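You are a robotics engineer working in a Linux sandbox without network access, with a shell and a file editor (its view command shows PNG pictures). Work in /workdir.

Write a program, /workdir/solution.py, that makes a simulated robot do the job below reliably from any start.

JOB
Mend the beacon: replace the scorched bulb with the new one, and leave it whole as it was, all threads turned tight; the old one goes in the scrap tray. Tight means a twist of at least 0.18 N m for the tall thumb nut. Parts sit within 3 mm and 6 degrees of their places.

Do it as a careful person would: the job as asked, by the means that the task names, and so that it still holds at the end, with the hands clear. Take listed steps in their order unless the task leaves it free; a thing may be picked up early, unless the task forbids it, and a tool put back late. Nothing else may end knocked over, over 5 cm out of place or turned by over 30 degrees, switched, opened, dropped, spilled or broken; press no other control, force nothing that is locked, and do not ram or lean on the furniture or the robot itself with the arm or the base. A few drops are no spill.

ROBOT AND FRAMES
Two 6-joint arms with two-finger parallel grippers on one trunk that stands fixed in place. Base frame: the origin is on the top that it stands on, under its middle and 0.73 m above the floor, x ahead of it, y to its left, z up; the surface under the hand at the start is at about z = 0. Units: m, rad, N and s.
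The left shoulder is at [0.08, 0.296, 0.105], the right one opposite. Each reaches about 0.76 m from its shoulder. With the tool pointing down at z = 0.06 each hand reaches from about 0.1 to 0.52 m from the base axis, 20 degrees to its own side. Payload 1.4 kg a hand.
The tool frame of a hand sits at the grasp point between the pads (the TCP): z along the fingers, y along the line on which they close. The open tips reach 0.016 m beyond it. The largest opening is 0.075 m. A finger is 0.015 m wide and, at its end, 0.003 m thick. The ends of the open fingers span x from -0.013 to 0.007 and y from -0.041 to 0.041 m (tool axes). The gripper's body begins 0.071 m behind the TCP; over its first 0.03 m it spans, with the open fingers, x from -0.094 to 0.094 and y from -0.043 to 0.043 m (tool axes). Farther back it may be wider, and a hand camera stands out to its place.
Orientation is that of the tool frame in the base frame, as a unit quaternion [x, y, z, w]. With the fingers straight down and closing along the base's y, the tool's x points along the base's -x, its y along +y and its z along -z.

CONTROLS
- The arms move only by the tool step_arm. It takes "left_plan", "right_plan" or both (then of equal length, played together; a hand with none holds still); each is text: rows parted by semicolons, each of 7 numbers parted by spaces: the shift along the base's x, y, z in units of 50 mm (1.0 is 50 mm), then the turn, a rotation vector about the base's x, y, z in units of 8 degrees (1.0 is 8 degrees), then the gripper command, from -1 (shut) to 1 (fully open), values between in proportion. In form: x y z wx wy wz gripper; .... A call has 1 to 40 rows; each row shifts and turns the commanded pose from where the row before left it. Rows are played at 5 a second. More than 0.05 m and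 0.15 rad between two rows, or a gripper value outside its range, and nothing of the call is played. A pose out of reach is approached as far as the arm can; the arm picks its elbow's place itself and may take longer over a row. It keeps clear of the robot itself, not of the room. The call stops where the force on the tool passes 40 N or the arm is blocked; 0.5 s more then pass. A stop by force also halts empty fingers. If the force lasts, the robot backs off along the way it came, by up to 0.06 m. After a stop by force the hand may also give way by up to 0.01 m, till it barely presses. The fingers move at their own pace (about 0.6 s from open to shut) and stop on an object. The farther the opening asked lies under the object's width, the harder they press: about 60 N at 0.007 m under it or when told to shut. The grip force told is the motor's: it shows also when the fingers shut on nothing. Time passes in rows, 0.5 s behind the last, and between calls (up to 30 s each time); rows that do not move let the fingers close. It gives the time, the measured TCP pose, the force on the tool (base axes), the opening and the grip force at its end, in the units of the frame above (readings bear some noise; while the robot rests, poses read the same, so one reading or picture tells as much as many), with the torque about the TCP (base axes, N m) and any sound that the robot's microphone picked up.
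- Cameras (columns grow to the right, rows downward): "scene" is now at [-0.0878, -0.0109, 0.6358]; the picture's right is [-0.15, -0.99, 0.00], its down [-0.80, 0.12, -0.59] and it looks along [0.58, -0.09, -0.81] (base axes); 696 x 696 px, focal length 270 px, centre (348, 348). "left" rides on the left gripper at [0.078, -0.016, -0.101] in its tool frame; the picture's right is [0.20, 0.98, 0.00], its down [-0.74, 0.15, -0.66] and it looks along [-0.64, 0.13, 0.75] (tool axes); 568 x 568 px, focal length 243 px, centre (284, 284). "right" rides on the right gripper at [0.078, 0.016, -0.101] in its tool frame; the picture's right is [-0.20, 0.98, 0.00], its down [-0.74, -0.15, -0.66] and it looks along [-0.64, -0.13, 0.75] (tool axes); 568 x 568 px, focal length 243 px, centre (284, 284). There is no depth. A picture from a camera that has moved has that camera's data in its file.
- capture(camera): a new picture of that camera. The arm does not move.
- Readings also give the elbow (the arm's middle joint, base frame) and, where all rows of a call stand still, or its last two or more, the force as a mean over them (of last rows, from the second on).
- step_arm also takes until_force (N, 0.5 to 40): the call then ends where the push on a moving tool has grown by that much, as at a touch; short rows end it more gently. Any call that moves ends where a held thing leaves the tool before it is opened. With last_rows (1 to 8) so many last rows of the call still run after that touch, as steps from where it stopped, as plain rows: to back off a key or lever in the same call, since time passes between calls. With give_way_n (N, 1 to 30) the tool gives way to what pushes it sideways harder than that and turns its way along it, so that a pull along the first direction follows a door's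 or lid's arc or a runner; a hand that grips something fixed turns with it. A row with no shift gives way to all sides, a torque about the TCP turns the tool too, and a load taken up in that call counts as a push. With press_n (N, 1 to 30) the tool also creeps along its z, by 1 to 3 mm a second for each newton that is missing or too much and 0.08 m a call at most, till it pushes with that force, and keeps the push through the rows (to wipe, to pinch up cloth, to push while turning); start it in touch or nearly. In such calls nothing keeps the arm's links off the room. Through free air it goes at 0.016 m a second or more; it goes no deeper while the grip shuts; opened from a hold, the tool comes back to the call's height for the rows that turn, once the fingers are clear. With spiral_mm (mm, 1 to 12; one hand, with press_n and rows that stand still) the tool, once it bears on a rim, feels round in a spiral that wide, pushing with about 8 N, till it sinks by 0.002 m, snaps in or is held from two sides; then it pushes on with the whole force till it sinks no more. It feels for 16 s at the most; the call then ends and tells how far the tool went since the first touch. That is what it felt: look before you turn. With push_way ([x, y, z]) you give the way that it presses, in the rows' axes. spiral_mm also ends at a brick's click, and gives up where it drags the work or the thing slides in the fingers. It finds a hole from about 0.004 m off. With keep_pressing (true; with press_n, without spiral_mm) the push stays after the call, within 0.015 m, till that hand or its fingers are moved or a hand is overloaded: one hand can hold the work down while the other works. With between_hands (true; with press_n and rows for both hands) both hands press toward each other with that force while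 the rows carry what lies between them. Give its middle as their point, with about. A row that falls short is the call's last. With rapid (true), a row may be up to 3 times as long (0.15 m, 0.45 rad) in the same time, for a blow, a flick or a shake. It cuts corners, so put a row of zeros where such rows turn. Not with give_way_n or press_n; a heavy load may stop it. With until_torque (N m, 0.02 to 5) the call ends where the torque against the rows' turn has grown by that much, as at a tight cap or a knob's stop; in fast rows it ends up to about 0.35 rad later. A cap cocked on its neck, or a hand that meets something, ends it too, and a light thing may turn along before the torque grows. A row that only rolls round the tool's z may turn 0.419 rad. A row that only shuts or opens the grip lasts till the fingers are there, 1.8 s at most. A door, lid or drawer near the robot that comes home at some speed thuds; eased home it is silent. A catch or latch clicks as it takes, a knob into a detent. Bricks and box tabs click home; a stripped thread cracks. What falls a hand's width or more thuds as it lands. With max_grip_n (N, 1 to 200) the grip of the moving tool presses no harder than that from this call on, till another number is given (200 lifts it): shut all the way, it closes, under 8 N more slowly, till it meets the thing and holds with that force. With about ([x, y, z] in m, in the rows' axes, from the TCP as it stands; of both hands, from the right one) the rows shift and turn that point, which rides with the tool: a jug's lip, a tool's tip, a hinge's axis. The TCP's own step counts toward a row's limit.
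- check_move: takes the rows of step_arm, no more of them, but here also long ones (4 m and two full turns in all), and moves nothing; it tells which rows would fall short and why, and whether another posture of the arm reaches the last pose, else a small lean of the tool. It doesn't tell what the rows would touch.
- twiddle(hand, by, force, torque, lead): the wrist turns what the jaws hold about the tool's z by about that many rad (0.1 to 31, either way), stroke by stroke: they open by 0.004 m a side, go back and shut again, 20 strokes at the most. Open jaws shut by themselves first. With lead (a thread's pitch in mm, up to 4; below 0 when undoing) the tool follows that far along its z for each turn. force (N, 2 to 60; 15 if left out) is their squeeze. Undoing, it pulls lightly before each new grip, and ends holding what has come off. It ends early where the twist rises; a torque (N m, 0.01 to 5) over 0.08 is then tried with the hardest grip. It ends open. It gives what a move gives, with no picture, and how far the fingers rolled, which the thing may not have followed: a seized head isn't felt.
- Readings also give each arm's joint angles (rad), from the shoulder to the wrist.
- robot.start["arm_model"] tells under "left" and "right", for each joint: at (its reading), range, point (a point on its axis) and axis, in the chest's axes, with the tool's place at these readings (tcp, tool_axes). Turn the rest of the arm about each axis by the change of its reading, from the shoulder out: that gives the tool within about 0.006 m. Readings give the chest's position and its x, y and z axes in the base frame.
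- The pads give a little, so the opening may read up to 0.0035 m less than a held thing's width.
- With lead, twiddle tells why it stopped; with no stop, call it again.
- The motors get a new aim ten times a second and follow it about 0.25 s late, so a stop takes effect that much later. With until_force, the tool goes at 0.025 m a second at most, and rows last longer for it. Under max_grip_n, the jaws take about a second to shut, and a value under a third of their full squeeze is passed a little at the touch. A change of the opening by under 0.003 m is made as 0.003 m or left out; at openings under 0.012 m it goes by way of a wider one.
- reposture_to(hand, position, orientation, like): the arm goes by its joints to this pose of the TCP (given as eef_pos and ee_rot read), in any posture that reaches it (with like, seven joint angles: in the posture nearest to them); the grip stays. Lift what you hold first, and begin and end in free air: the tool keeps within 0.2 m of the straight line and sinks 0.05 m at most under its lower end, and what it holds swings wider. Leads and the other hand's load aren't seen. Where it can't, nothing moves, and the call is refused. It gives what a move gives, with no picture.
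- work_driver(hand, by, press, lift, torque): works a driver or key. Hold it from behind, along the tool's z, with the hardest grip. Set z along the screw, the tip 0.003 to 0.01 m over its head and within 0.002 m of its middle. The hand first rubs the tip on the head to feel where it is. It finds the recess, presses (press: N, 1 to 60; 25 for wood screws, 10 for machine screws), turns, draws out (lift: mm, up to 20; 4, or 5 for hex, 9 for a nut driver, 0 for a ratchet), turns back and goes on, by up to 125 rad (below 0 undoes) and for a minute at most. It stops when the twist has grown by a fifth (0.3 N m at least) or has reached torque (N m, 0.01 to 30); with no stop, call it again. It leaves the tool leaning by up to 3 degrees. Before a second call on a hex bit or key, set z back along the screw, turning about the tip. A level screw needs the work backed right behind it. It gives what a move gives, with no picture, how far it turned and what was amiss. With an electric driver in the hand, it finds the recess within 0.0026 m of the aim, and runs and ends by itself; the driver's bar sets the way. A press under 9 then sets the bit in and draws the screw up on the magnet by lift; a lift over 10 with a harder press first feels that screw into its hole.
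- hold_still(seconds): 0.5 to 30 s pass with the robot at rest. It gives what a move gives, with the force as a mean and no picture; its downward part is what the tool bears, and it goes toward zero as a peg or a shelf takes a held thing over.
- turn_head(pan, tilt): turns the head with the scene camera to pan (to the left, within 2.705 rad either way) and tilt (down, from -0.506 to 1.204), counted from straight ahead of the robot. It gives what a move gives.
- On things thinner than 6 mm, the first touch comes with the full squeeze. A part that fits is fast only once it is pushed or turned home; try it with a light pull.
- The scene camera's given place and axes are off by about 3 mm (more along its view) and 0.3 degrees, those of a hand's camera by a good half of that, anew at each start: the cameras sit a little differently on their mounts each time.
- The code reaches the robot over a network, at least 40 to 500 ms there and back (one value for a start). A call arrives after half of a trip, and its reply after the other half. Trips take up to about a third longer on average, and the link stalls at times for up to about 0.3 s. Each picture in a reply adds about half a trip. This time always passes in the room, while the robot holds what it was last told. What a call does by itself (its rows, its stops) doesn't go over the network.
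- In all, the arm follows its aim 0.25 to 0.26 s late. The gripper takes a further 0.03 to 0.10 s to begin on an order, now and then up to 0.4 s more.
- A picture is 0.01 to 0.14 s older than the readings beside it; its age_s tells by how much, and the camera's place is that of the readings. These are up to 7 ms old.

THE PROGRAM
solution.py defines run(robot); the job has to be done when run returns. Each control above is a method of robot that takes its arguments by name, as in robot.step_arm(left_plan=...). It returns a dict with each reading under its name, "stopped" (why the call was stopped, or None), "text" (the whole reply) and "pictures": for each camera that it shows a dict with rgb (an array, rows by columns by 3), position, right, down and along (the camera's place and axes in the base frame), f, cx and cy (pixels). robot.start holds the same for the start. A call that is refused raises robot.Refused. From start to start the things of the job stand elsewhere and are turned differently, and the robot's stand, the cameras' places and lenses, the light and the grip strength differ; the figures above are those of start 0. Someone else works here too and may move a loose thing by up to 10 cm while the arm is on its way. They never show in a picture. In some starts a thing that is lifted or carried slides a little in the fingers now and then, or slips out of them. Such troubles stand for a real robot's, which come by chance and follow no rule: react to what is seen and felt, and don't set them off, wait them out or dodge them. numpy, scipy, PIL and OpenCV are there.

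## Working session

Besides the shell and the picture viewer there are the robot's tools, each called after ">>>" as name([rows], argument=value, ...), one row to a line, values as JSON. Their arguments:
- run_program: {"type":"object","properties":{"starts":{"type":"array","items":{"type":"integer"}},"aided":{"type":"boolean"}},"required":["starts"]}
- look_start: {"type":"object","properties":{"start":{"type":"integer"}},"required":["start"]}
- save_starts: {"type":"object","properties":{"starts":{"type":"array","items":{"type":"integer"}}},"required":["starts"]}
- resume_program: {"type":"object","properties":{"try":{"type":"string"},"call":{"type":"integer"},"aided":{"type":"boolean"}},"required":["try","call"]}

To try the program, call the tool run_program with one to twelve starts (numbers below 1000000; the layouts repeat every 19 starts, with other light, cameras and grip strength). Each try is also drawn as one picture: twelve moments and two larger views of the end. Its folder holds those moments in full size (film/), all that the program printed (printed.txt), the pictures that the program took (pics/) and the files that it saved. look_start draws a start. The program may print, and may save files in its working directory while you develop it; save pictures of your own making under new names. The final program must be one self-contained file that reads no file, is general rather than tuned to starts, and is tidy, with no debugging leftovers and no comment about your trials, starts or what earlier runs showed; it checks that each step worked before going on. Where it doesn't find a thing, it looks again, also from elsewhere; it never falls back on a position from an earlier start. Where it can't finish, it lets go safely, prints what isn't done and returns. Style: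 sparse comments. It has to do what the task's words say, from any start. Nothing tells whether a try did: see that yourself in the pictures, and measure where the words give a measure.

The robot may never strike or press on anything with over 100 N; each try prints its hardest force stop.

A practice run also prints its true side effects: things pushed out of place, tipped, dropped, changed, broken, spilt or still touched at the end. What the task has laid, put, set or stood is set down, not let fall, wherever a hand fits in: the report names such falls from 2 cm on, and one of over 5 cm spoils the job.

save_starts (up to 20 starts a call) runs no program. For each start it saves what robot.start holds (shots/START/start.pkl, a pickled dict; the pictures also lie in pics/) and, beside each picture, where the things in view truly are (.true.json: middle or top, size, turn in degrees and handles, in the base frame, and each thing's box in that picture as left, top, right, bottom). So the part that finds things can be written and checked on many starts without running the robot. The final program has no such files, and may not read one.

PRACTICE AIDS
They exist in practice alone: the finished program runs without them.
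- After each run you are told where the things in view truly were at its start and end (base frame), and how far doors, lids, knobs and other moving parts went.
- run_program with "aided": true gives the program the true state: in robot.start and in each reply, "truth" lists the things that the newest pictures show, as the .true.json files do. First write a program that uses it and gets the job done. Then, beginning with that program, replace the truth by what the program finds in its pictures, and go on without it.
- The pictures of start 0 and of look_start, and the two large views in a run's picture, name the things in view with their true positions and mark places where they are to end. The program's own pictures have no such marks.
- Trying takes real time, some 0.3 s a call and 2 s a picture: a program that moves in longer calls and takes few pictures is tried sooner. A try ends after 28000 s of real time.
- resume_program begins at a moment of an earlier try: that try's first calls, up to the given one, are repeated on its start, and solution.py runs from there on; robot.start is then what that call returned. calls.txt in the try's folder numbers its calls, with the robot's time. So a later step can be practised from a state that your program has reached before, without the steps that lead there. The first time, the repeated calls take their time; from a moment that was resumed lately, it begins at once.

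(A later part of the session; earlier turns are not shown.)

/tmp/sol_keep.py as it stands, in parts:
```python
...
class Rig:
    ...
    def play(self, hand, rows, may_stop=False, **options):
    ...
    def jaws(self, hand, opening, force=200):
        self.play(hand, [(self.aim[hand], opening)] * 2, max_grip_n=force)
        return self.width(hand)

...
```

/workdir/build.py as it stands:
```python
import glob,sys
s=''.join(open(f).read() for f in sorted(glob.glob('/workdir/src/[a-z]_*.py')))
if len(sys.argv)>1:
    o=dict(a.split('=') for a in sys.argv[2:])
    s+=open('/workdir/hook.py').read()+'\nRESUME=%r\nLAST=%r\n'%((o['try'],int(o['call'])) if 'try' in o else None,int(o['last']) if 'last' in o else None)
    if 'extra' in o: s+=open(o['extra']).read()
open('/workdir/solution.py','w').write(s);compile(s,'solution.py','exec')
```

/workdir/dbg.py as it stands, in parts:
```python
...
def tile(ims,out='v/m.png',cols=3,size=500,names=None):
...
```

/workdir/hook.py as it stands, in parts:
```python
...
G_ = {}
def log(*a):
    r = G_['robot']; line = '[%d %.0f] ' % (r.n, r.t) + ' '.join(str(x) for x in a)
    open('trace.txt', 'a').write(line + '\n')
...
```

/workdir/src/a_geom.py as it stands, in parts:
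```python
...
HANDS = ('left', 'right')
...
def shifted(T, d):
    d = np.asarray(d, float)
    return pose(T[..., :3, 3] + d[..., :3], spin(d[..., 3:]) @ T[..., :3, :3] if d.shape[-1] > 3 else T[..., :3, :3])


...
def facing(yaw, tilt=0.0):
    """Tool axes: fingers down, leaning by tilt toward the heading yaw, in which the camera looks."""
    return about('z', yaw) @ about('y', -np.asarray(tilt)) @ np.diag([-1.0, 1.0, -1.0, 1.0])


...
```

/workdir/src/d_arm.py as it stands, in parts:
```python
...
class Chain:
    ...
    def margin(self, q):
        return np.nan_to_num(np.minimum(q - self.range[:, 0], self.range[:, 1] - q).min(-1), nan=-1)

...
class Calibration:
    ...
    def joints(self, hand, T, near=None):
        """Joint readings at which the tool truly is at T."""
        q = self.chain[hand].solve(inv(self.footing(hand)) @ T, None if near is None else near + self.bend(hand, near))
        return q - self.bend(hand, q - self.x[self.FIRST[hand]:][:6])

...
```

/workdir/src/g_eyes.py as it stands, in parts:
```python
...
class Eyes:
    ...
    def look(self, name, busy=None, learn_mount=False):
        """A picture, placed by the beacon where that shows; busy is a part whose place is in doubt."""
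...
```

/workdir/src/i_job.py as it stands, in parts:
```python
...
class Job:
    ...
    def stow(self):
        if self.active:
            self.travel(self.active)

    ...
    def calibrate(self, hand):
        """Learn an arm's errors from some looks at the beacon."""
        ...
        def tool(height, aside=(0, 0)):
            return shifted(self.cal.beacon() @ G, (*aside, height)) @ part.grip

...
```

>>> run_program(starts=[72,73,74,75,76,77,78,79,80,81,82,83], aided=true)

```text
start 72: the program ran to its end; ended at 1256 s after 427 calls; force stops 0; side effects: none; picture: runs/026_start72/film.png
truly, at the start (base frame, m): red lens middle [0.29, -0.09, 0.055], turned -90.0 degrees; wire guard middle [0.29, -0.09, 0.067], turned -90.0 degrees; new bulb middle [0.091, 0.104, 0.01], turned -23.0 degrees; tall thumb nut middle [0.29, -0.026, 0.049], turned -90.0 degrees; tall thumb nut middle [0.29, -0.154, 0.049], turned -90.0 degrees; scrap tray inside top [0.4, -0.29, 0.004], turned -90.0 degrees; standby battery middle [0.39, 0.305, 0.029], turned -90.0 degrees; standby battery middle [0.39, 0.365, 0.029], turned -90.0 degrees; scrap tray middle [0.4, -0.29, 0.013], turned -90.0 degrees; red clamp bar middle [0.275, 0.325, 0.005], turned -90.0 degrees; clear fuse cover middle [0.185, 0.33, 0.015], turned -90.0 degrees; leaflet middle [0.572, -0.076, 0.133], turned -90.0 degrees; brass thumb nut middle [0.185, 0.49, 0.009], turned 90.0 degrees; leaflet middle [0.579, 0.6, 0.133], turned -90.0 degrees
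truly, at the end (base frame, m): red lens middle [0.29, -0.091, 0.055], turned -89.0 degrees; wire guard middle [0.29, -0.091, 0.067], turned -89.0 degrees; tall thumb nut middle [0.29, -0.026, 0.049], turned -125.0 degrees; tall thumb nut middle [0.29, -0.154, 0.049], turned -88.0 degrees; scorched bulb middle [0.404, -0.29, 0.024], turned -29.0 degrees; scrap tray inside top [0.4, -0.29, 0.004], turned -90.0 degrees; clear fuse cover middle [0.185, 0.33, 0.015], turned -90.0 degrees; red clamp bar middle [0.275, 0.325, 0.005], turned -90.0 degrees; standby battery middle [0.39, 0.305, 0.029], turned -90.0 degrees; brass thumb nut middle [0.185, 0.43, 0.009], turned 90.0 degrees; standby battery middle [0.39, 0.365, 0.029], turned -90.0 degrees; scrap tray middle [0.4, -0.29, 0.013], turned -90.0 degrees; brass thumb nut middle [0.185, 0.49, 0.009], turned 90.0 degrees; leaflet middle [0.572, -0.076, 0.133], turned -90.0 degrees
[0 0] == 0 find the things
[5 7] == 1 stand the new bulb up
[46 108] == 2 take off the thumb nut
[75 240] == 3 take off the thumb nut
[103 358] == 4 take off the guard
[120 402] == 5 take off the lens
[138 445] == 6 take off the diffuser
[155 480] == 7 put the scorched bulb in the tray
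[173 516] == 8 fit the new bulb
[202 585] == 9 fit the diffuser
[231 660] == 10 fit the lens
[291 826] == 11 fit the guard
[321 920] == 12 fit and tighten a thumb nut
[372 1082] == 13 fit and tighten a thumb nut
[426 1252] == 14 withdraw the hands
[427 1256] done

start 73: the program ran to its end; ended at 1340 s after 432 calls; force stops 0; side effects: none; picture: runs/026_start73/film.png
truly, at the start (base frame, m): red lens middle [0.24, 0.01, 0.055], turned -90.0 degrees; wire guard middle [0.24, 0.01, 0.067], turned -90.0 degrees; new bulb middle [0.37, -0.015, 0.01], turned 175.0 degrees; tall thumb nut middle [0.24, 0.074, 0.049], turned -90.0 degrees; tall thumb nut middle [0.24, -0.054, 0.049], turned -90.0 degrees; scrap tray inside top [0.35, -0.19, 0.004], turned -90.0 degrees; standby battery middle [0.34, 0.405, 0.029], turned -90.0 degrees; scrap tray middle [0.35, -0.19, 0.013], turned -90.0 degrees; standby battery middle [0.34, 0.465, 0.029], turned -90.0 degrees; red clamp bar middle [0.225, 0.425, 0.005], turned -90.0 degrees; leaflet middle [0.522, 0.046, 0.133], turned -89.0 degrees; clear fuse cover middle [0.135, 0.43, 0.015], turned -90.0 degrees; brass thumb nut middle [0.135, 0.53, 0.009], turned 90.0 degrees; leaflet middle [0.529, 0.7, 0.133], turned -90.0 degrees
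truly, at the end (base frame, m): red lens middle [0.241, 0.011, 0.055], turned -90.0 degrees; wire guard middle [0.239, 0.009, 0.067], turned -90.0 degrees; tall thumb nut middle [0.24, 0.074, 0.049], turned 167.0 degrees; tall thumb nut middle [0.24, -0.054, 0.049], turned -41.0 degrees; scorched bulb middle [0.354, -0.201, 0.024], turned -22.0 degrees; scrap tray inside top [0.35, -0.19, 0.004], turned -90.0 degrees; standby battery middle [0.34, 0.405, 0.029], turned -90.0 degrees; red clamp bar middle [0.225, 0.425, 0.005], turned -90.0 degrees; clear fuse cover middle [0.135, 0.43, 0.015], turned -90.0 degrees; standby battery middle [0.34, 0.465, 0.029], turned -90.0 degrees; scrap tray middle [0.35, -0.19, 0.013], turned -90.0 degrees; brass thumb nut middle [0.135, 0.53, 0.009], turned 90.0 degrees; leaflet middle [0.522, 0.046, 0.133], turned -89.0 degrees
[0 0] == 0 find the things
[5 7] == 1 stand the new bulb up
[64 175] == 2 take off the thumb nut
[93 306] == 3 take off the thumb nut
[127 458] == 4 take off the guard
[144 505] == 5 take off the lens
[162 548] == 6 take off the diffuser
[180 589] == 7 put the scorched bulb in the tray
[198 628] == 8 fit the new bulb
[230 713] == 9 fit the diffuser
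[257 780] == 10 fit the lens
[289 864] == 11 fit the guard
[322 972] == 12 fit and tighten a thumb nut
[380 1165] == 13 fit and tighten a thumb nut
[431 1334] == 14 withdraw the hands
[432 1340] done

start 74: the program ran to its end; ended at 1413 s after 478 calls; force stops 0; side effects: none; picture: runs/026_start74/film.png
truly, at the start (base frame, m): red lens middle [0.34, -0.04, 0.055], turned -90.0 degrees; wire guard middle [0.34, -0.04, 0.067], turned -90.0 degrees; new bulb middle [0.432, -0.029, 0.01], turned 85.0 degrees; tall thumb nut middle [0.34, 0.024, 0.049], turned -90.0 degrees; tall thumb nut middle [0.34, -0.104, 0.049], turned -90.0 degrees; scrap tray inside top [0.45, -0.24, 0.004], turned -90.0 degrees; standby battery middle [0.44, 0.355, 0.029], turned -90.0 degrees; scrap tray middle [0.45, -0.24, 0.013], turned -90.0 degrees; red clamp bar middle [0.325, 0.375, 0.005], turned -90.0 degrees; standby battery middle [0.44, 0.415, 0.029], turned -90.0 degrees; clear fuse cover middle [0.235, 0.38, 0.015], turned -90.0 degrees; brass thumb nut middle [0.235, 0.54, 0.009], turned 90.0 degrees; leaflet middle [0.617, -0.049, 0.133], turned -91.0 degrees; leaflet middle [0.629, 0.65, 0.133], turned -90.0 degrees
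truly, at the end (base frame, m): red lens middle [0.339, -0.039, 0.055], turned -90.0 degrees; wire guard middle [0.339, -0.041, 0.067], turned -90.0 degrees; tall thumb nut middle [0.34, 0.024, 0.049], turned 170.0 degrees; tall thumb nut middle [0.34, -0.104, 0.049], turned -24.0 degrees; scorched bulb middle [0.452, -0.233, 0.024], turned -21.0 degrees; scrap tray inside top [0.45, -0.24, 0.004], turned -90.0 degrees; clear fuse cover middle [0.235, 0.38, 0.015], turned -90.0 degrees; red clamp bar middle [0.325, 0.375, 0.005], turned -90.0 degrees; brass thumb nut middle [0.235, 0.48, 0.009], turned 90.0 degrees; standby battery middle [0.44, 0.355, 0.029], turned -90.0 degrees; standby battery middle [0.44, 0.415, 0.029], turned -90.0 degrees; scrap tray middle [0.45, -0.24, 0.013], turned -90.0 degrees; brass thumb nut middle [0.235, 0.54, 0.009], turned 90.0 degrees
[0 0] == 0 find the things
[5 6] == 1 stand the new bulb up
[52] bring the new bulb to the table: the new bulb is no longer there
[65] bring the new bulb to the table: the new bulb has moved
[107 282] == 2 take off the thumb nut
[136 415] == 3 take off the thumb nut
[167 555] == 4 take off the guard
[186 603] == 5 take off the lens
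[203 641] == 6 take off the diffuser
[221 681] == 7 put the scorched bulb in the tray
[238 714] == 8 fit the new bulb
[268 788] == 9 fit the diffuser
[294 851] == 10 fit the lens
[324 925] == 11 fit the guard
[353 1017] == 12 fit and tighten a thumb nut
[413 1214] == 13 fit and tighten a thumb nut
[477 1409] == 14 withdraw the hands
[478 1413] done

start 75: the program ran to its end; ended at 1434 s after 557 calls; force stops 0; side effects: none; picture: runs/026_start75/film.png
truly, at the start (base frame, m): red lens middle [0.24, 0.01, 0.055], turned -90.0 degrees; wire guard middle [0.24, 0.01, 0.067], turned -90.0 degrees; new bulb middle [0.168, 0.071, 0.01], turned 33.0 degrees; tall thumb nut middle [0.24, 0.074, 0.049], turned -90.0 degrees; tall thumb nut middle [0.24, -0.054, 0.049], turned -90.0 degrees; scrap tray inside top [0.35, -0.19, 0.004], turned -90.0 degrees; scrap tray middle [0.35, -0.19, 0.013], turned -90.0 degrees; standby battery middle [0.34, 0.405, 0.029], turned -90.0 degrees; red clamp bar middle [0.225, 0.425, 0.005], turned -90.0 degrees; standby battery middle [0.34, 0.465, 0.029], turned -90.0 degrees; leaflet middle [0.429, 0.119, 0.133], turned -89.0 degrees; brass thumb nut middle [0.135, 0.53, 0.009], turned 90.0 degrees; brass thumb nut middle [0.135, 0.59, 0.009], turned 90.0 degrees
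truly, at the end (base frame, m): clear diffuser middle [0.213, -0.221, 0.024], turned -3.0 degrees; red lens middle [0.138, 0.144, 0.027], turned -38.0 degrees; wire guard middle [0.118, -0.115, 0.036], turned -47.0 degrees; new bulb middle [0.24, 0.01, 0.048], turned 4.0 degrees; tall thumb nut middle [0.259, 0.177, 0.014], turned -42.0 degrees; tall thumb nut middle [0.12, -0.02, 0.014], turned 5.0 degrees; scorched bulb middle [0.355, -0.186, 0.024], turned -45.0 degrees; scrap tray inside top [0.35, -0.19, 0.004], turned -90.0 degrees; standby battery middle [0.34, 0.405, 0.029], turned -90.0 degrees; red clamp bar middle [0.225, 0.425, 0.005], turned -90.0 degrees; clear fuse cover middle [0.135, 0.43, 0.015], turned -90.0 degrees; scrap tray middle [0.35, -0.19, 0.013], turned -90.0 degrees; standby battery middle [0.34, 0.465, 0.029], turned -90.0 degrees; leaflet middle [0.43, 0.119, 0.133], turned -89.0 degrees; brass thumb nut middle [0.135, 0.53, 0.009], turned 90.0 degrees; brass thumb nut middle [0.135, 0.59, 0.009], turned 90.0 degrees
[0 0] == 0 find the things
[5 6] == 1 stand the new bulb up
[40] bring the new bulb to the table: the left arm would come too near the robot
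[58] bring the new bulb to the table: the right hand fell short
[70] bring the new bulb to the table: no clear way for the right hand
[81 188] == 2 take off the thumb nut
[111 329] == 3 take off the thumb nut
[146 481] == 4 take off the guard
[163 521] == 5 take off the lens
[180 555] == 6 take off the diffuser
[198 593] == 7 put the scorched bulb in the tray
[215 625] == 8 fit the new bulb
[241 686] == 9 fit the diffuser
[244] bring the diffuser to the seat: the diffuser is no longer there
[275] bring the diffuser to the seat: the diffuser has moved
[279] bring the diffuser to the seat: no hand can take the diffuser
[324] bring the diffuser to the seat: the diffuser is no longer there
[341] bring the diffuser to the seat: the grip on the diffuser reads 0.0064 m
[387] bring the diffuser to the seat: the right hand fell short
[400] bring the diffuser to the seat: the diffuser has moved
[408] bring the diffuser to the seat: the diffuser has moved
[412] bring the diffuser to the seat: no hand can take the diffuser
[447] bring the diffuser to the seat: the grip on the diffuser reads 0.0066 m
[491] bring the diffuser to the seat: the right hand fell short
[504] bring the diffuser to the seat: the diffuser has moved
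[512] bring the diffuser to the seat: the diffuser has moved
[520] bring the diffuser to the seat: the diffuser is no longer there
[545] bring the diffuser to the seat: the diffuser has moved
[552] bring the diffuser to the seat: the diffuser has moved
[556] Stopped: could not bring the diffuser to the seat

start 76: the program ran to its end; ended at 1165 s after 393 calls; force stops 0; side effects: none; picture: runs/026_start76/film.png
truly, at the start (base frame, m): red lens middle [0.24, 0.01, 0.055], turned -90.0 degrees; wire guard middle [0.24, 0.01, 0.067], turned -90.0 degrees; new bulb middle [0.155, 0.144, 0.01], turned -122.0 degrees; tall thumb nut middle [0.24, 0.074, 0.049], turned -90.0 degrees; tall thumb nut middle [0.24, -0.054, 0.049], turned -90.0 degrees; scrap tray inside top [0.29, -0.131, 0.004], turned -157.0 degrees; leaflet middle [0.481, 0.07, 0.133], turned -92.0 degrees; standby battery middle [0.34, 0.405, 0.029], turned -90.0 degrees; scrap tray middle [0.29, -0.131, 0.013], turned -157.0 degrees; standby battery middle [0.34, 0.465, 0.029], turned -90.0 degrees; red clamp bar middle [0.225, 0.425, 0.005], turned -90.0 degrees; clear fuse cover middle [0.135, 0.43, 0.015], turned -90.0 degrees; brass thumb nut middle [0.135, 0.53, 0.009], turned 90.0 degrees
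truly, at the end (base frame, m): red lens middle [0.24, 0.011, 0.055], turned -89.0 degrees; wire guard middle [0.239, 0.011, 0.067], turned -90.0 degrees; tall thumb nut middle [0.24, 0.074, 0.049], turned 132.0 degrees; tall thumb nut middle [0.24, -0.054, 0.049], turned -63.0 degrees; scorched bulb middle [0.296, -0.126, 0.024], turned -3.0 degrees; scrap tray inside top [0.29, -0.131, 0.004], turned -157.0 degrees; standby battery middle [0.34, 0.405, 0.029], turned -90.0 degrees; red clamp bar middle [0.225, 0.425, 0.005], turned -90.0 degrees; clear fuse cover middle [0.135, 0.43, 0.015], turned -90.0 degrees; scrap tray middle [0.29, -0.131, 0.013], turned -157.0 degrees; standby battery middle [0.34, 0.465, 0.029], turned -90.0 degrees; leaflet middle [0.481, 0.07, 0.133], turned -92.0 degrees; brass thumb nut middle [0.135, 0.53, 0.009], turned 90.0 degrees; brass thumb nut middle [0.135, 0.59, 0.009], turned 90.0 degrees
[0 0] == 0 find the things
[5 7] == 1 stand the new bulb up
[36 78] == 2 take off the thumb nut
[64 200] == 3 take off the thumb nut
[94 337] == 4 take off the guard
[111 379] == 5 take off the lens
[138 440] == 6 take off the diffuser
[155 480] == 7 put the scorched bulb in the tray
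[172 515] == 8 fit the new bulb
[200 582] == 9 fit the diffuser
[226 646] == 10 fit the lens
[251 706] == 11 fit the guard
[280 795] == 12 fit and tighten a thumb nut
[340 995] == 13 fit and tighten a thumb nut
[392 1160] == 14 withdraw the hands
[393 1165] done

start 77: the program ran to its end; ended at 460 s after 208 calls; force stops 2, the hardest at 40 N; side effects: none; picture: runs/026_start77/film.png
truly, at the start (base frame, m): red lens middle [0.29, 0.01, 0.055], turned -90.0 degrees; wire guard middle [0.29, 0.01, 0.067], turned -90.0 degrees; new bulb middle [0.205, 0.045, 0.01], turned 131.0 degrees; tall thumb nut middle [0.29, 0.074, 0.049], turned -90.0 degrees; tall thumb nut middle [0.29, -0.054, 0.049], turned -90.0 degrees; scrap tray inside top [0.266, -0.147, 0.004], turned 168.0 degrees; standby battery middle [0.39, 0.405, 0.029], turned -90.0 degrees; standby battery middle [0.39, 0.465, 0.029], turned -90.0 degrees; red clamp bar middle [0.275, 0.425, 0.005], turned -90.0 degrees; scrap tray middle [0.266, -0.147, 0.013], turned 168.0 degrees; clear fuse cover middle [0.185, 0.43, 0.015], turned -90.0 degrees; leaflet middle [0.488, 0.026, 0.133], turned -91.0 degrees; brass thumb nut middle [0.185, 0.53, 0.009], turned 90.0 degrees; brass thumb nut middle [0.185, 0.59, 0.009], turned 90.0 degrees; leaflet middle [0.579, 0.7, 0.133], turned -90.0 degrees
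truly, at the end (base frame, m): red lens middle [0.29, 0.01, 0.055], turned -90.0 degrees; wire guard middle [0.29, 0.01, 0.067], turned -90.0 degrees; new bulb middle [0.191, 0.021, 0.01], turned -20.0 degrees; tall thumb nut middle [0.29, 0.074, 0.049], turned -90.0 degrees; tall thumb nut middle [0.29, -0.054, 0.049], turned -90.0 degrees; scrap tray inside top [0.266, -0.147, 0.004], turned 168.0 degrees; clear fuse cover middle [0.185, 0.43, 0.015], turned -90.0 degrees; red clamp bar middle [0.275, 0.425, 0.005], turned -90.0 degrees; standby battery middle [0.39, 0.405, 0.029], turned -90.0 degrees; scrap tray middle [0.266, -0.147, 0.013], turned 168.0 degrees; standby battery middle [0.39, 0.465, 0.029], turned -90.0 degrees; brass thumb nut middle [0.185, 0.53, 0.009], turned 90.0 degrees; brass thumb nut middle [0.185, 0.59, 0.009], turned 90.0 degrees; leaflet middle [0.488, 0.026, 0.133], turned -91.0 degrees
[0 0] == 0 find the things
[5 6] == 1 stand the new bulb up
[53] bring the new bulb to the table: the fingers met something at the new bulb
[63] bring the new bulb to the table: the fingers met something at the new bulb
[73] bring the new bulb to the table: the left hand was stopped: stopped in row 11 (left hand): the force on the tool passed its limit at 40 N (the readings are from after the stop); the commanded pose is now the measured one
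[83] bring the new bulb to the table: the fingers met something at the new bulb
[93] bring the new bulb to the table: the fingers met something at the new bulb
[103] bring the new bulb to the table: the fingers met something at the new bulb
[113] bring the new bulb to the table: the fingers met something at the new bulb
[123] bring the new bulb to the table: the fingers met something at the new bulb
[133] bring the new bulb to the table: the fingers met something at the new bulb
[143] bring the new bulb to the table: the fingers met something at the new bulb
[153] bring the new bulb to the table: the left hand was stopped: stopped in row 11 (left hand): the force on the tool passed its limit at 40 N (the readings are from after the stop); the commanded pose is now the measured one
[163] bring the new bulb to the table: the fingers met something at the new bulb
[173] bring the new bulb to the table: the fingers met something at the new bulb
[183] bring the new bulb to the table: the fingers met something at the new bulb
[193] bring the new bulb to the table: the fingers met something at the new bulb
[203] bring the new bulb to the table: the fingers met something at the new bulb
[207] Stopped: could not bring the new bulb to the table

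start 78: the program ran to its end; ended at 1269 s after 405 calls; force stops 0; side effects: none; picture: runs/026_start78/film.png
truly, at the start (base frame, m): red lens middle [0.24, 0.01, 0.055], turned -90.0 degrees; wire guard middle [0.24, 0.01, 0.067], turned -90.0 degrees; new bulb middle [0.161, -0.125, 0.01], turned -11.0 degrees; tall thumb nut middle [0.24, 0.074, 0.049], turned -90.0 degrees; tall thumb nut middle [0.24, -0.054, 0.049], turned -90.0 degrees; scrap tray inside top [0.35, -0.19, 0.004], turned -90.0 degrees; standby battery middle [0.34, 0.405, 0.029], turned -90.0 degrees; scrap tray middle [0.35, -0.19, 0.013], turned -90.0 degrees; standby battery middle [0.34, 0.465, 0.029], turned -90.0 degrees; red clamp bar middle [0.225, 0.425, 0.005], turned -90.0 degrees; clear fuse cover middle [0.135, 0.43, 0.015], turned -90.0 degrees; leaflet middle [0.516, -0.007, 0.133], turned -89.0 degrees; brass thumb nut middle [0.135, 0.53, 0.009], turned 90.0 degrees; brass thumb nut middle [0.135, 0.59, 0.009], turned 90.0 degrees; leaflet middle [0.529, 0.7, 0.133], turned -90.0 degrees
truly, at the end (base frame, m): red lens middle [0.24, 0.01, 0.055], turned -90.0 degrees; wire guard middle [0.24, 0.01, 0.067], turned -91.0 degrees; tall thumb nut middle [0.24, 0.074, 0.049], turned 39.0 degrees; tall thumb nut middle [0.24, -0.054, 0.049], turned -67.0 degrees; scorched bulb middle [0.349, -0.196, 0.024], turned -30.0 degrees; scrap tray inside top [0.35, -0.19, 0.004], turned -90.0 degrees; standby battery middle [0.34, 0.405, 0.029], turned -90.0 degrees; red clamp bar middle [0.225, 0.425, 0.005], turned -90.0 degrees; clear fuse cover middle [0.135, 0.43, 0.015], turned -90.0 degrees; scrap tray middle [0.35, -0.19, 0.013], turned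 -90.0 degrees; standby battery middle [0.34, 0.465, 0.029], turned -90.0 degrees; brass thumb nut middle [0.135, 0.53, 0.009], turned 90.0 degrees; brass thumb nut middle [0.135, 0.59, 0.009], turned 90.0 degrees; leaflet middle [0.516, -0.007, 0.133], turned -89.0 degrees
[0 0] == 0 find the things
[5 7] == 1 stand the new bulb up
[36 85] == 2 take off the thumb nut
[74 236] == 3 take off the thumb nut
[104 376] == 4 take off the guard
[121 426] == 5 take off the lens
[139 473] == 6 take off the diffuser
[157 515] == 7 put the scorched bulb in the tray
[175 556] == 8 fit the new bulb
[204 629] == 9 fit the diffuser
[232 702] == 10 fit the lens
[262 783] == 11 fit the guard
[290 876] == 12 fit and tighten a thumb nut
[351 1086] == 13 fit and tighten a thumb nut
[404 1263] == 14 withdraw the hands
[405 1269] done

start 79: the program ran to its end; ended at 1394 s after 478 calls; force stops 0; side effects: none; picture: runs/026_start79/film.png
truly, at the start (base frame, m): red lens middle [0.163, 0.106, 0.055], turned -45.0 degrees; wire guard middle [0.163, 0.106, 0.067], turned -45.0 degrees; new bulb middle [0.29, 0.156, 0.01], turned 176.0 degrees; tall thumb nut middle [0.117, 0.151, 0.049], turned -45.0 degrees; tall thumb nut middle [0.208, 0.061, 0.049], turned -45.0 degrees; scrap tray inside top [0.382, 0.042, 0.004], turned -45.0 degrees; leaflet middle [0.389, 0.268, 0.133], turned -47.0 degrees; scrap tray middle [0.382, 0.042, 0.013], turned -45.0 degrees; standby battery middle [-0.046, 0.456, 0.029], turned -45.0 degrees
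truly, at the end (base frame, m): red lens middle [0.163, 0.106, 0.055], turned -45.0 degrees; wire guard middle [0.164, 0.106, 0.067], turned -45.0 degrees; tall thumb nut middle [0.117, 0.151, 0.049], turned 7.0 degrees; tall thumb nut middle [0.208, 0.061, 0.049], turned -15.0 degrees; scorched bulb middle [0.385, 0.047, 0.024], turned -38.0 degrees; scrap tray inside top [0.382, 0.042, 0.004], turned -45.0 degrees; leaflet middle [0.389, 0.268, 0.133], turned -47.0 degrees; scrap tray middle [0.382, 0.042, 0.013], turned -45.0 degrees; standby battery middle [-0.046, 0.456, 0.029], turned -45.0 degrees; standby battery middle [-0.088, 0.499, 0.029], turned -45.0 degrees
[0 0] == 0 find the things
[5 5] == 1 stand the new bulb up
[63 158] == 2 take off the thumb nut
[92 280] == 3 take off the thumb nut
[122 430] == 4 take off the guard
[139 481] == 5 take off the lens
[157 524] == 6 take off the diffuser
[174 558] == 7 put the scorched bulb in the tray
[192 593] == 8 fit the new bulb
[221 664] == 9 fit the diffuser
[279] bring the diffuser to the seat: the right hand cannot reach that far
[319 915] == 10 fit the lens
[341 964] == 11 fit the guard
[367 1047] == 12 fit and tighten a thumb nut
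[424 1234] == 13 fit and tighten a thumb nut
[477 1390] == 14 withdraw the hands
[478 1394] done

start 80: the program ran to its end; ended at 1487 s after 441 calls; force stops 0; side effects: none; picture: runs/026_start80/film.png
truly, at the start (base frame, m): red lens middle [0.163, 0.106, 0.055], turned -45.0 degrees; wire guard middle [0.163, 0.106, 0.067], turned -45.0 degrees; new bulb middle [0.084, 0.043, 0.01], turned 72.0 degrees; tall thumb nut middle [0.117, 0.151, 0.049], turned -45.0 degrees; tall thumb nut middle [0.208, 0.061, 0.049], turned -45.0 degrees; scrap tray inside top [0.382, 0.042, 0.004], turned -45.0 degrees; leaflet middle [0.351, 0.301, 0.133], turned -45.0 degrees; scrap tray middle [0.382, 0.042, 0.013], turned -45.0 degrees
truly, at the end (base frame, m): red lens middle [0.162, 0.106, 0.055], turned -47.0 degrees; wire guard middle [0.163, 0.107, 0.067], turned -45.0 degrees; tall thumb nut middle [0.117, 0.151, 0.049], turned 107.0 degrees; tall thumb nut middle [0.208, 0.061, 0.049], turned -20.0 degrees; scorched bulb middle [0.394, 0.045, 0.024], turned -37.0 degrees; scrap tray inside top [0.382, 0.042, 0.004], turned -45.0 degrees; leaflet middle [0.351, 0.301, 0.133], turned -45.0 degrees; scrap tray middle [0.382, 0.042, 0.013], turned -45.0 degrees; standby battery middle [-0.046, 0.456, 0.029], turned -45.0 degrees; standby battery middle [-0.088, 0.499, 0.029], turned -45.0 degrees
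[0 0] == 0 find the things
[5 6] == 1 stand the new bulb up
[35] bring the new bulb to the table: the left arm would come too near the robot
[74 211] == 2 take off the thumb nut
[103 348] == 3 take off the thumb nut
[133 508] == 4 take off the guard
[150 556] == 5 take off the lens
[168 605] == 6 take off the diffuser
[186 650] == 7 put the scorched bulb in the tray
[203 691] == 8 fit the new bulb
[228 757] == 9 fit the diffuser
[255 834] == 10 fit the lens
[300 971] == 11 fit the guard
[328 1070] == 12 fit and tighten a thumb nut
[385 1292] == 13 fit and tighten a thumb nut
[440 1481] == 14 withdraw the hands
[441 1487] done

start 81: the program ran to its end; ended at 1398 s after 430 calls; force stops 0; side effects: none; picture: runs/026_start81/film.png
truly, at the start (base frame, m): red lens middle [0.34, 0.01, 0.055], turned -90.0 degrees; wire guard middle [0.34, 0.01, 0.067], turned -90.0 degrees; new bulb middle [0.169, 0.005, 0.01], turned 11.0 degrees; tall thumb nut middle [0.34, 0.074, 0.049], turned -90.0 degrees; tall thumb nut middle [0.34, -0.054, 0.049], turned -90.0 degrees; scrap tray inside top [0.45, -0.19, 0.004], turned -90.0 degrees; standby battery middle [0.44, 0.405, 0.029], turned -90.0 degrees; scrap tray middle [0.45, -0.19, 0.013], turned -90.0 degrees; red clamp bar middle [0.325, 0.425, 0.005], turned -90.0 degrees; standby battery middle [0.44, 0.465, 0.029], turned -90.0 degrees; clear fuse cover middle [0.235, 0.43, 0.015], turned -90.0 degrees; brass thumb nut middle [0.235, 0.53, 0.009], turned 90.0 degrees; leaflet middle [0.626, 0.041, 0.133], turned -91.0 degrees; brass thumb nut middle [0.235, 0.59, 0.009], turned 90.0 degrees
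truly, at the end (base frame, m): red lens middle [0.339, 0.011, 0.055], turned -90.0 degrees; wire guard middle [0.339, 0.01, 0.067], turned -90.0 degrees; tall thumb nut middle [0.34, 0.074, 0.049], turned 95.0 degrees; tall thumb nut middle [0.34, -0.054, 0.049], turned -47.0 degrees; scorched bulb middle [0.442, -0.193, 0.024], turned -14.0 degrees; scrap tray inside top [0.45, -0.19, 0.004], turned -90.0 degrees; clear fuse cover middle [0.235, 0.43, 0.015], turned -90.0 degrees; red clamp bar middle [0.325, 0.425, 0.005], turned -90.0 degrees; standby battery middle [0.44, 0.405, 0.029], turned -90.0 degrees; brass thumb nut middle [0.235, 0.53, 0.009], turned 90.0 degrees; scrap tray middle [0.45, -0.19, 0.013], turned -90.0 degrees; standby battery middle [0.44, 0.465, 0.029], turned -90.0 degrees; brass thumb nut middle [0.235, 0.59, 0.009], turned 90.0 degrees
[0 0] == 0 find the things
[5 8] == 1 stand the new bulb up
[36 90] == 2 take off the thumb nut
[75 255] == 3 take off the thumb nut
[109 405] == 4 take off the guard
[126 453] == 5 take off the lens
[144 503] == 6 take off the diffuser
[162 547] == 7 put the scorched bulb in the tray
[182 594] == 8 fit the new bulb
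[212 680] == 9 fit the diffuser
[235 742] == 10 fit the lens
[239] bring the lens to the seat: the lens is no longer there
[278 855] == 11 fit the guard
[322 1014] == 12 fit and tighten a thumb nut
[375 1201] == 13 fit and tighten a thumb nut
[429 1393] == 14 withdraw the hands
[430 1398] done

start 82: the program ran to its end; ended at 1288 s after 429 calls; force stops 0; side effects: none; picture: runs/026_start82/film.png
truly, at the start (base frame, m): red lens middle [0.29, 0.01, 0.055], turned -90.0 degrees; wire guard middle [0.29, 0.01, 0.067], turned -90.0 degrees; new bulb middle [0.235, 0.061, 0.01], turned 101.0 degrees; tall thumb nut middle [0.29, 0.074, 0.049], turned -90.0 degrees; tall thumb nut middle [0.29, -0.054, 0.049], turned -90.0 degrees; scrap tray inside top [0.4, -0.19, 0.004], turned -90.0 degrees; scrap tray middle [0.4, -0.19, 0.013], turned -90.0 degrees; leaflet middle [0.529, 0.112, 0.133], turned -77.0 degrees; standby battery middle [0.39, 0.405, 0.029], turned -90.0 degrees; red clamp bar middle [0.275, 0.425, 0.005], turned -90.0 degrees; standby battery middle [0.39, 0.465, 0.029], turned -90.0 degrees; clear fuse cover middle [0.185, 0.43, 0.015], turned -90.0 degrees; brass thumb nut middle [0.185, 0.53, 0.009], turned 90.0 degrees
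truly, at the end (base frame, m): red lens middle [0.29, 0.009, 0.055], turned -89.0 degrees; wire guard middle [0.29, 0.009, 0.067], turned -91.0 degrees; tall thumb nut middle [0.29, 0.074, 0.049], turned 0.0 degrees; tall thumb nut middle [0.29, -0.054, 0.049], turned -90.0 degrees; scorched bulb middle [0.405, -0.193, 0.024], turned -24.0 degrees; scrap tray inside top [0.4, -0.19, 0.004], turned -90.0 degrees; clear fuse cover middle [0.185, 0.43, 0.015], turned -90.0 degrees; red clamp bar middle [0.275, 0.425, 0.005], turned -90.0 degrees; standby battery middle [0.39, 0.405, 0.029], turned -90.0 degrees; scrap tray middle [0.4, -0.19, 0.013], turned -90.0 degrees; standby battery middle [0.39, 0.465, 0.029], turned -90.0 degrees; brass thumb nut middle [0.185, 0.53, 0.009], turned 90.0 degrees; leaflet middle [0.529, 0.112, 0.133], turned -77.0 degrees
[0 0] == 0 find the things
[5 7] == 1 stand the new bulb up
[55 134] == 2 take off the thumb nut
[94 288] == 3 take off the thumb nut
[124 422] == 4 take off the guard
[141 465] == 5 take off the lens
[159 507] == 6 take off the diffuser
[177 548] == 7 put the scorched bulb in the tray
[197 588] == 8 fit the new bulb
[228 666] == 9 fit the diffuser
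[255 735] == 10 fit the lens
[277 786] == 11 fit the guard
[317 916] == 12 fit and tighten a thumb nut
[373 1101] == 13 fit and tighten a thumb nut
[428 1283] == 14 withdraw the hands
[429 1288] done

start 83: the program ran to its end; ended at 1498 s after 466 calls; force stops 0; side effects: none; picture: runs/026_start83/film.png
truly, at the start (base frame, m): red lens middle [0.24, -0.04, 0.055], turned -90.0 degrees; wire guard middle [0.24, -0.04, 0.067], turned -90.0 degrees; new bulb middle [0.111, -0.016, 0.01], turned -155.0 degrees; tall thumb nut middle [0.24, 0.024, 0.049], turned -90.0 degrees; tall thumb nut middle [0.24, -0.104, 0.049], turned -90.0 degrees; scrap tray inside top [0.35, -0.24, 0.004], turned -90.0 degrees; scrap tray middle [0.35, -0.24, 0.013], turned -90.0 degrees; standby battery middle [0.34, 0.355, 0.029], turned -90.0 degrees; standby battery middle [0.34, 0.415, 0.029], turned -90.0 degrees; red clamp bar middle [0.225, 0.375, 0.005], turned -90.0 degrees; brass thumb nut middle [0.135, 0.48, 0.009], turned 90.0 degrees; leaflet middle [0.459, 0.06, 0.133], turned -85.0 degrees; brass thumb nut middle [0.135, 0.54, 0.009], turned 90.0 degrees; leaflet middle [0.529, 0.65, 0.133], turned -90.0 degrees
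truly, at the end (base frame, m): red lens middle [0.239, -0.039, 0.055], turned -92.0 degrees; wire guard middle [0.24, -0.039, 0.067], turned -91.0 degrees; tall thumb nut middle [0.24, 0.024, 0.049], turned 131.0 degrees; tall thumb nut middle [0.24, -0.104, 0.049], turned -31.0 degrees; scorched bulb middle [0.352, -0.245, 0.024], turned -29.0 degrees; scrap tray inside top [0.35, -0.24, 0.004], turned -90.0 degrees; standby battery middle [0.34, 0.355, 0.029], turned -90.0 degrees; red clamp bar middle [0.225, 0.375, 0.005], turned -90.0 degrees; scrap tray middle [0.35, -0.24, 0.013], turned -90.0 degrees; clear fuse cover middle [0.135, 0.38, 0.015], turned -90.0 degrees; standby battery middle [0.34, 0.415, 0.029], turned -90.0 degrees; brass thumb nut middle [0.135, 0.48, 0.009], turned 90.0 degrees; brass thumb nut middle [0.135, 0.54, 0.009], turned 90.0 degrees; leaflet middle [0.459, 0.06, 0.133], turned -85.0 degrees
[0 0] == 0 find the things
[5 7] == 1 stand the new bulb up
[32] bring the new bulb to the table: the new bulb is no longer there
[77 228] == 2 take off the thumb nut
[107 373] == 3 take off the thumb nut
[135 499] == 4 take off the guard
[153 550] == 5 take off the lens
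[170 591] == 6 take off the diffuser
[188 636] == 7 put the scorched bulb in the tray
[205 674] == 8 fit the new bulb
[236 763] == 9 fit the diffuser
[264] bring the diffuser to the seat: the diffuser does not sit right
[297 928] == 10 fit the lens
[324 1000] == 11 fit the guard
[349 1080] == 12 fit and tighten a thumb nut
[404 1274] == 13 fit and tighten a thumb nut
[465 1494] == 14 withdraw the hands
[466 1498] done
```

```bash
cd /workdir; cat > tr.sh <<'E'
#!/bin/bash
grep -v 'beacon .* True' runs/$1/trace.txt | awk -F'[][ ]' -v a=$2 -v b=$3 '$2>=a && $2<=b' | grep -v "${4:-relax\|anchor}" | cut -c1-175
E
chmod +x tr.sh; ./tr.sh 026_start77 14 75; ls runs/026_start77/pics | sed -n 1,60p | grep png | tr '\n' ' '
```

```text
[15 30] travel left (0.192,0.051,0.094 h-26 t9)
[17 33] travel left (0.205,0.060,0.094 h-95 t9)
[19 39] confirm new bulb True table err [-1.8  1.6 -0.5] tilt 88/90
[20 43]    jaws [0.075] 0.0752 0.1
[20 43] travel right (0.241,-0.054,0.189 h54 t29)
[20 43] travel left home
[23 50] travel right (0.227,0.009,0.154 h2 t29)
[25 54] travel right (0.304,-0.044,0.145 h105 t29)
[27 58] travel right (0.247,-0.046,0.124 h54 t40)
[29 62] travel right (0.192,0.055,0.070 h131 t-25)
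[31 68]    jaws [0.034] 0.034 0.1
[32 68]    refind new bulb (66 0.72 39) (74 0.76 45)  off [ 1.3 -0.8 -0.4  0.1 -1.2  8.4] True err [-2.4  0.6 -1. ] tilt 88/90
[34 77]    creep () [ 0.5 -0.5 -0.5 -0.  -0.1 -0.2] [0.5, 2.6, 0.6]
[35 81]    creep () [ 0.2 -1.   0.  -0.2 -0.1 -0.1] [0.1, -7.6, -0.4]
[36 83]    jaws [0.0, 28.0] 0.0184 23.8
[37 85] travel right (0.175,-0.012,0.083 h68 t52)
[39 89]    in_hand new bulb (72 0.67 43) (77 0.67 47)  off [-0.6 -0.3 -0.2  0.2  0.4 -1.6] False err [-2.   2.3  0.7] tilt 10/16
[42 97]    creep (2.5,) [ 0.8 -1.2 -0.3 -0.3 -0.1 -0.1] [-1.0, -0.7, 1.8]
[44 100]    jaws [0.034] 0.0344 0.0
[46 102]    refind new bulb (23 0.14 -11) (37 0.54 21) WIDE off [ 1.6 -0.1  0.4 -0.9 -2.7  0.8] True err [-3.6 -0.8  0.6] tilt 92/90
[46 102] travel left (0.192,0.035,0.065 h73 t-38)
[46 102] travel right home
[49 120]    jaws [0.034] 0.0336 0.1
[50 120]    refind new bulb (94 0.76 55) (100 0.78 59)  off [ -0.6  -0.3   0.1  -0.   -2.2 -15.2] True err [-2.2 -1.1  0.4] tilt 91/90
[52 128]    creep () [ 0.8 -1.  -0.5  0.1 -0.   0.3] [0.5, -0.7, -1.1]
[53 132]    creep () [ 2.4 -1.8 13.8 -1.5 -0.5  0. ] [-4.0, 5.6, 11.5]
[53 132] PRINT bring the new bulb to the table: the fingers met something at the new bulb
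[55 135]    jaws [0.0436] 0.0436 0.1
[57 139] travel left (0.194,0.035,0.065 h70 t-37)
[59 142]    jaws [0.034] 0.0336 0.0
[60 142]    refind new bulb (100 0.75 66) (101 0.75 65)  off [-0.1 -0.2 -0.1 -0.2 -0.8 -1.3] True err [-2.1 -1.3  0.1] tilt 92/90
[62 150]    creep () [-0.9  0.4 -0.6  0.   0.1 -0. ] [-0.8, 1.5, 0.4]
[63 154]    creep () [ 1.4 -1.8 15.4 -1.7 -0.1 -0.1] [-3.4, 5.4, 13.5]
[63 154] PRINT bring the new bulb to the table: the fingers met something at the new bulb
[65 157]    jaws [0.0436] 0.0436 0.0
[67 161] travel left (0.194,0.035,0.065 h70 t-38)
[69 164]    jaws [0.034] 0.0336 0.1
[70 164]    refind new bulb (99 0.76 66) (98 0.79 62)  off [-0.1 -0.2 -0.1 -0.1 -0.  -1. ] True err [-2.2 -1.4 -0. ] tilt 91/90
[72 172]    creep () [-0.3  0.8 -0.5  0.3  0.3  0.1] [-3.7, 1.3, -2.3]
[73 175]    ! stopped in row 11 (left hand): the force on the tool passed its limit at 40 N (the readings are from after the stop); the commanded pose is now the measured one
[73 175] PRINT bring the new bulb to the table: the left hand was stopped: stopped in row 11 (left hand): the force on the tool passed its limit at 40 N (the readings are from
[75 177]    jaws [0.0436] 0.0432 0.1
000_left.png 000_right.png 000_scene.png 006_scene.png 007_scene.png 011_left.png 013_left.png 016_left.png 018_left.png 021_left.png 024_left.png 029_right.png 032_right.png 034_right.png 037_right.png 041_right.png 051_right.png 059_right.png 064_left.png 077_left.png 089_left.png 101_left.png 113_left.png 125_left.png 136_left.png 148_left.png 159_left.png 170_left.png 181_left.png 192_left.png 
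```

```bash
cd /workdir; ls runs/026_start77/film; sed -n 50,56p runs/026_start77/calls.txt | cut -c1-150; python - <<'E'
import cv2
from dbg import tile
r='runs/026_start77/'
import glob
fs=sorted(glob.glob(r+'film/*'))
tile([cv2.imread(f)[...,::-1] for f in [fs[4],fs[7],r+'pics/064_left.png',r+'pics/077_left.png']],cols=2,size=700)
E
```

```text
00_0s.png
01_17s.png
02_39s.png
03_67s.png
04_97s.png
05_133s.png
06_170s.png
07_202s.png
08_254s.png
09_319s.png
10_381s.png
11_460s.png
50 120.6 s capture
51 126.3 s check_move
52 128.2 s step_arm
53 132.2 s step_arm
54 133.5 s step_arm
55 134.7 s step_arm
56 138.0 s step_arm
```

View /workdir/v/m.png

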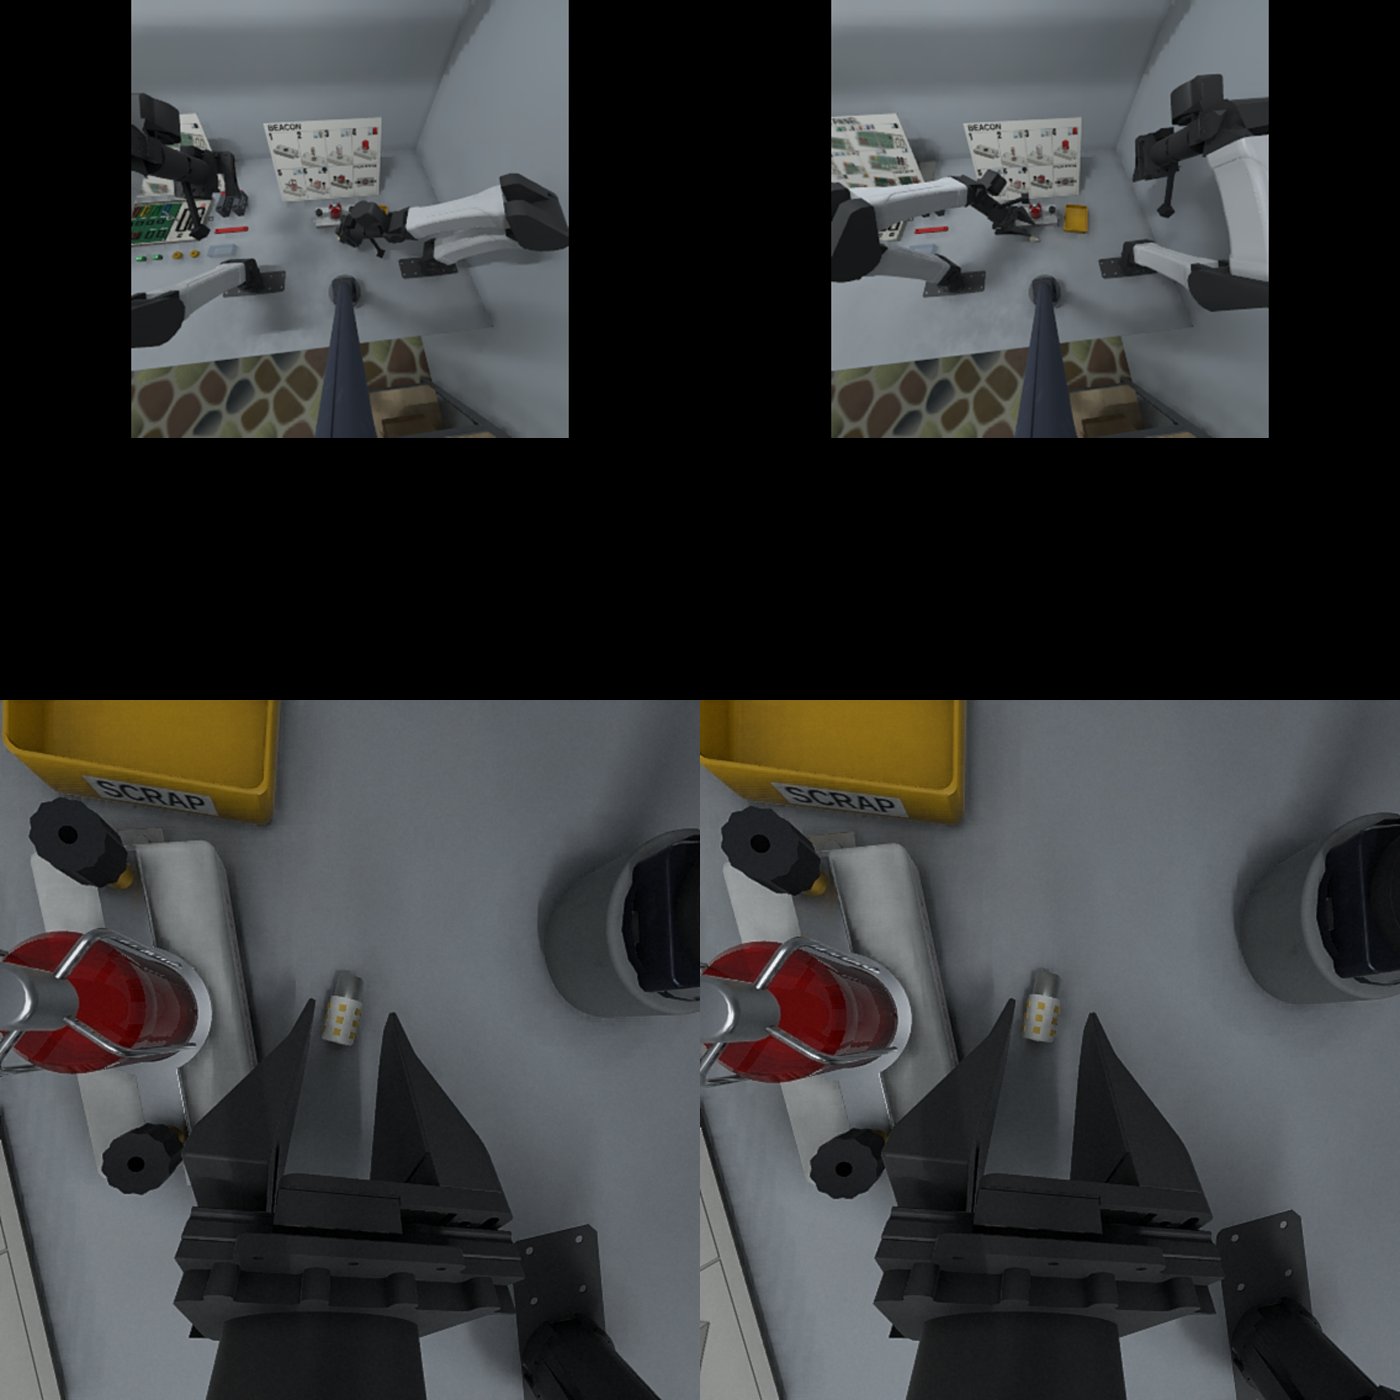

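```bash
cd /workdir; cat x_views.py | head -40; ls runs | tr '\n' ' ' | cut -c1-900; head -30 fing.py
```

```text
def tour(job, tag, z):
    for hand in HANDS:
        job.calibrate(hand); job.rig.jaws(hand, FULL)
        for away, turn, tilt in [(0.07, -0.9, 0.15), (0.07, 0.7, 0.15), (0.05, 0, 0.5), (0.06, 0.3, 0.7)]:
            c, T = job.plan.vantage(hand, carry(job.cal.beacon(), z * UP), away, turn, tilt, 0.012)
            if np.isinf(c): continue
            try: job.travel(hand, T, 0.015)
            except Setback as e: print(e); continue
            v = job.eyes.look(hand); os.makedirs('tour', exist_ok=True)
            store('tour/%04d_%s.pkl' % (G_['robot'].n, tag), job, v)
def setup(job):
    old = Job.steps
    def steps(self):
        for i, (n, s) in enumerate(old(self)):
            def f(i=i, s=s):
                if i in (4, 5, 6, 7): tour(self, {4: 'guard', 5: 'lens', 6: 'diffuser', 7: 'old'}[i], {4: 0.07, 5: 0.06, 6: 0.055, 7: 0.05}[i])
                s()
                if i == 7: tour(self, 'base', 0.04)
                if i == 8: tour(self, 'new', 0.05)
            yield n, f
    Job.steps = steps
002_start2 003_start2 004_start11 004_start5 005_start2 006_start8 007_start2 008_start2 009_start2 010_start2 011_start2 012_start2 013_start2 014_start2 015_start2 016_start2 017_start2 018_start2 019_start2 020_start2 021_start2 022_start13 022_start5 022_start8 023_start20 023_start22 023_start25 023_start26 023_start28 023_start35 023_start36 023_start37 024_start25 024_start28 024_start38 024_start40 024_start42 024_start43 024_start46 024_start48 024_start49 024_start50 024_start52 024_start53 025_start43 025_start54 025_start55 025_start56 025_start58 025_start60 025_start62 025_start63 025_start64 025_start65 025_start70 025_start71 026_start72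 026_start73 026_start74 026_start75 026_start76 026_start77 026_start78 026_start79 026_start80 026_start81 026_start82 026_start83 
from fit0 import *
np.set_printoptions(precision=2,suppress=True,linewidth=150)
X0={'right':T(rv(np.radians([-29.47,-36.25,96.83])),[.0774,.0162,-.10145]),'left':T(rv(np.radians([-34.33,-27.95,74.72])),[.0775,-.0159,-.1007])}
data=[]
for s in range(19):
    st=pickle.load(open(f'shots/{s}/start.pkl','rb'))
    for h in X0: data.append(((s,h),Pic(st['pictures'][h]),st[h+'_gripper_width']))
for s in (5,11):
    for e in pickle.load(open(f'runs/004_start{s}/log.pkl','rb'))['log']: data.append(((s,e['cam']),Pic(e['pic']),e['r'][e['cam']+'_gripper_width']))
def bp(h,u,v,y):
    X=X0[h];d=X[:3,:3]@[(u-283.5)/242.6,(v-283.5)/242.6,1];return (X[:3,3]+d*(y-X[1,3])/d[1])*1e3
for u,v in [(220,259),(227,274),(231,320),(235,384),(175,367),(197,310)]: print(bp('right',u,v,-.0375))
for u,v in [(350,238),(351,252),(364,312),(382,400),(405,339),(418,361)]: print(bp('right',u,v,.0375))
D=dict(xa=.005,xb=-.0075,zt=.016,t0=.0025,x1=.006,t1=.0065,z1=-.012,b1=-.028,x2=.011,t2=.016,b2=-.044,y0=0)
def model(D,w):
    g=type('g',(),D);P=[]
    L=[(g.zt,g.xa,g.xb,g.t0),(g.z1,g.x1,g.b1,g.t1),(-.045,g.x2,g.b2,g.t2)]
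    for sg in(-1,1):
        for a,b in zip(L,L[1:]):
            P.append((np.array([(x,sg*(w/2+g.y0+y),z) for z,x0,x1,t in(a,b) for x,y in((x0,0),(x1,0),(x0,t),(x1,t*.3))]),'dark'))
    return P
free='xa xb zt t0 x1 t1 z1 b1 x2 t2 b2 y0'.split();keys=sorted({d[0] for d in data});dx={k:np.zeros(6) for k in keys};nf=len(free)
for it,R in enumerate((8,8,6,6,4,4,3,3,3,3,2,2,2,2,2,2)):
    N=nf+6*len(keys);H=np.zeros((N,N));g=np.zeros(N);H[:nf,:nf]=np.eye(nf)*1e4;ims=[];rs=[]
    for i,k in enumerate(keys):
        pr=1/np.array([.0012]*3+[.002]*3)**2*3;s=slice(nf+6*i,nf+6*i+6);H[s,s]+=np.diag(pr);g[s]-=pr*dx[k]
    for k,pic,w in data:
        M=ex(dx[k])@inv(X0[k[1]]);base=model(D,w);dV=[]
        for f in free:
            D2=dict(D);D2[f]+=1e-4;dV.append([(a[0]-b[0])/1e-4 for a,b in zip(model(D2,w),base)])
```

```bash
cd /workdir; cat > x_grip.py <<'E'

def setup(job):
    def steps(self):
        yield 'find', self.survey
        def f():
            rig = self.rig
            for h in HANDS: self.calibrate(h)
            self.stow()
            def go(h, T):
                q = self.cal.joints(h, T); log(h, q, rig.chain[h].margin(q))
                if rig.chain[h].margin(q) < 0.02: return False
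                rows = rig.rows(h, [q]); rig.play(h, rows + rows[-1:]); return True
            go('left', shifted(facing(-1.3, 0.8), (0.30, 0.03, 0.26)))
            os.makedirs('tour', exist_ok=True)
            for w in (0.034, 0.075):
                rig.jaws('right', w)
                for yaw in (-1.3, -0.6, 0.2, 1.0, 1.8, 2.6)[::1 if w < 0.05 else -1]:
                    if go('right', shifted(facing(yaw, 0), (0.30, -0.15, 0.22))):
                        v = rig.look('left'); pickle.dump((v.rgb, v.T, v.f, v.c, rig.tool('right'), w), open('tour/%03d.pkl' % G_['robot'].n, 'wb'))
        yield 'tour', f
    Job.steps = steps
E
python build.py dev extra=x_grip.py
```

```text
(no output)
```

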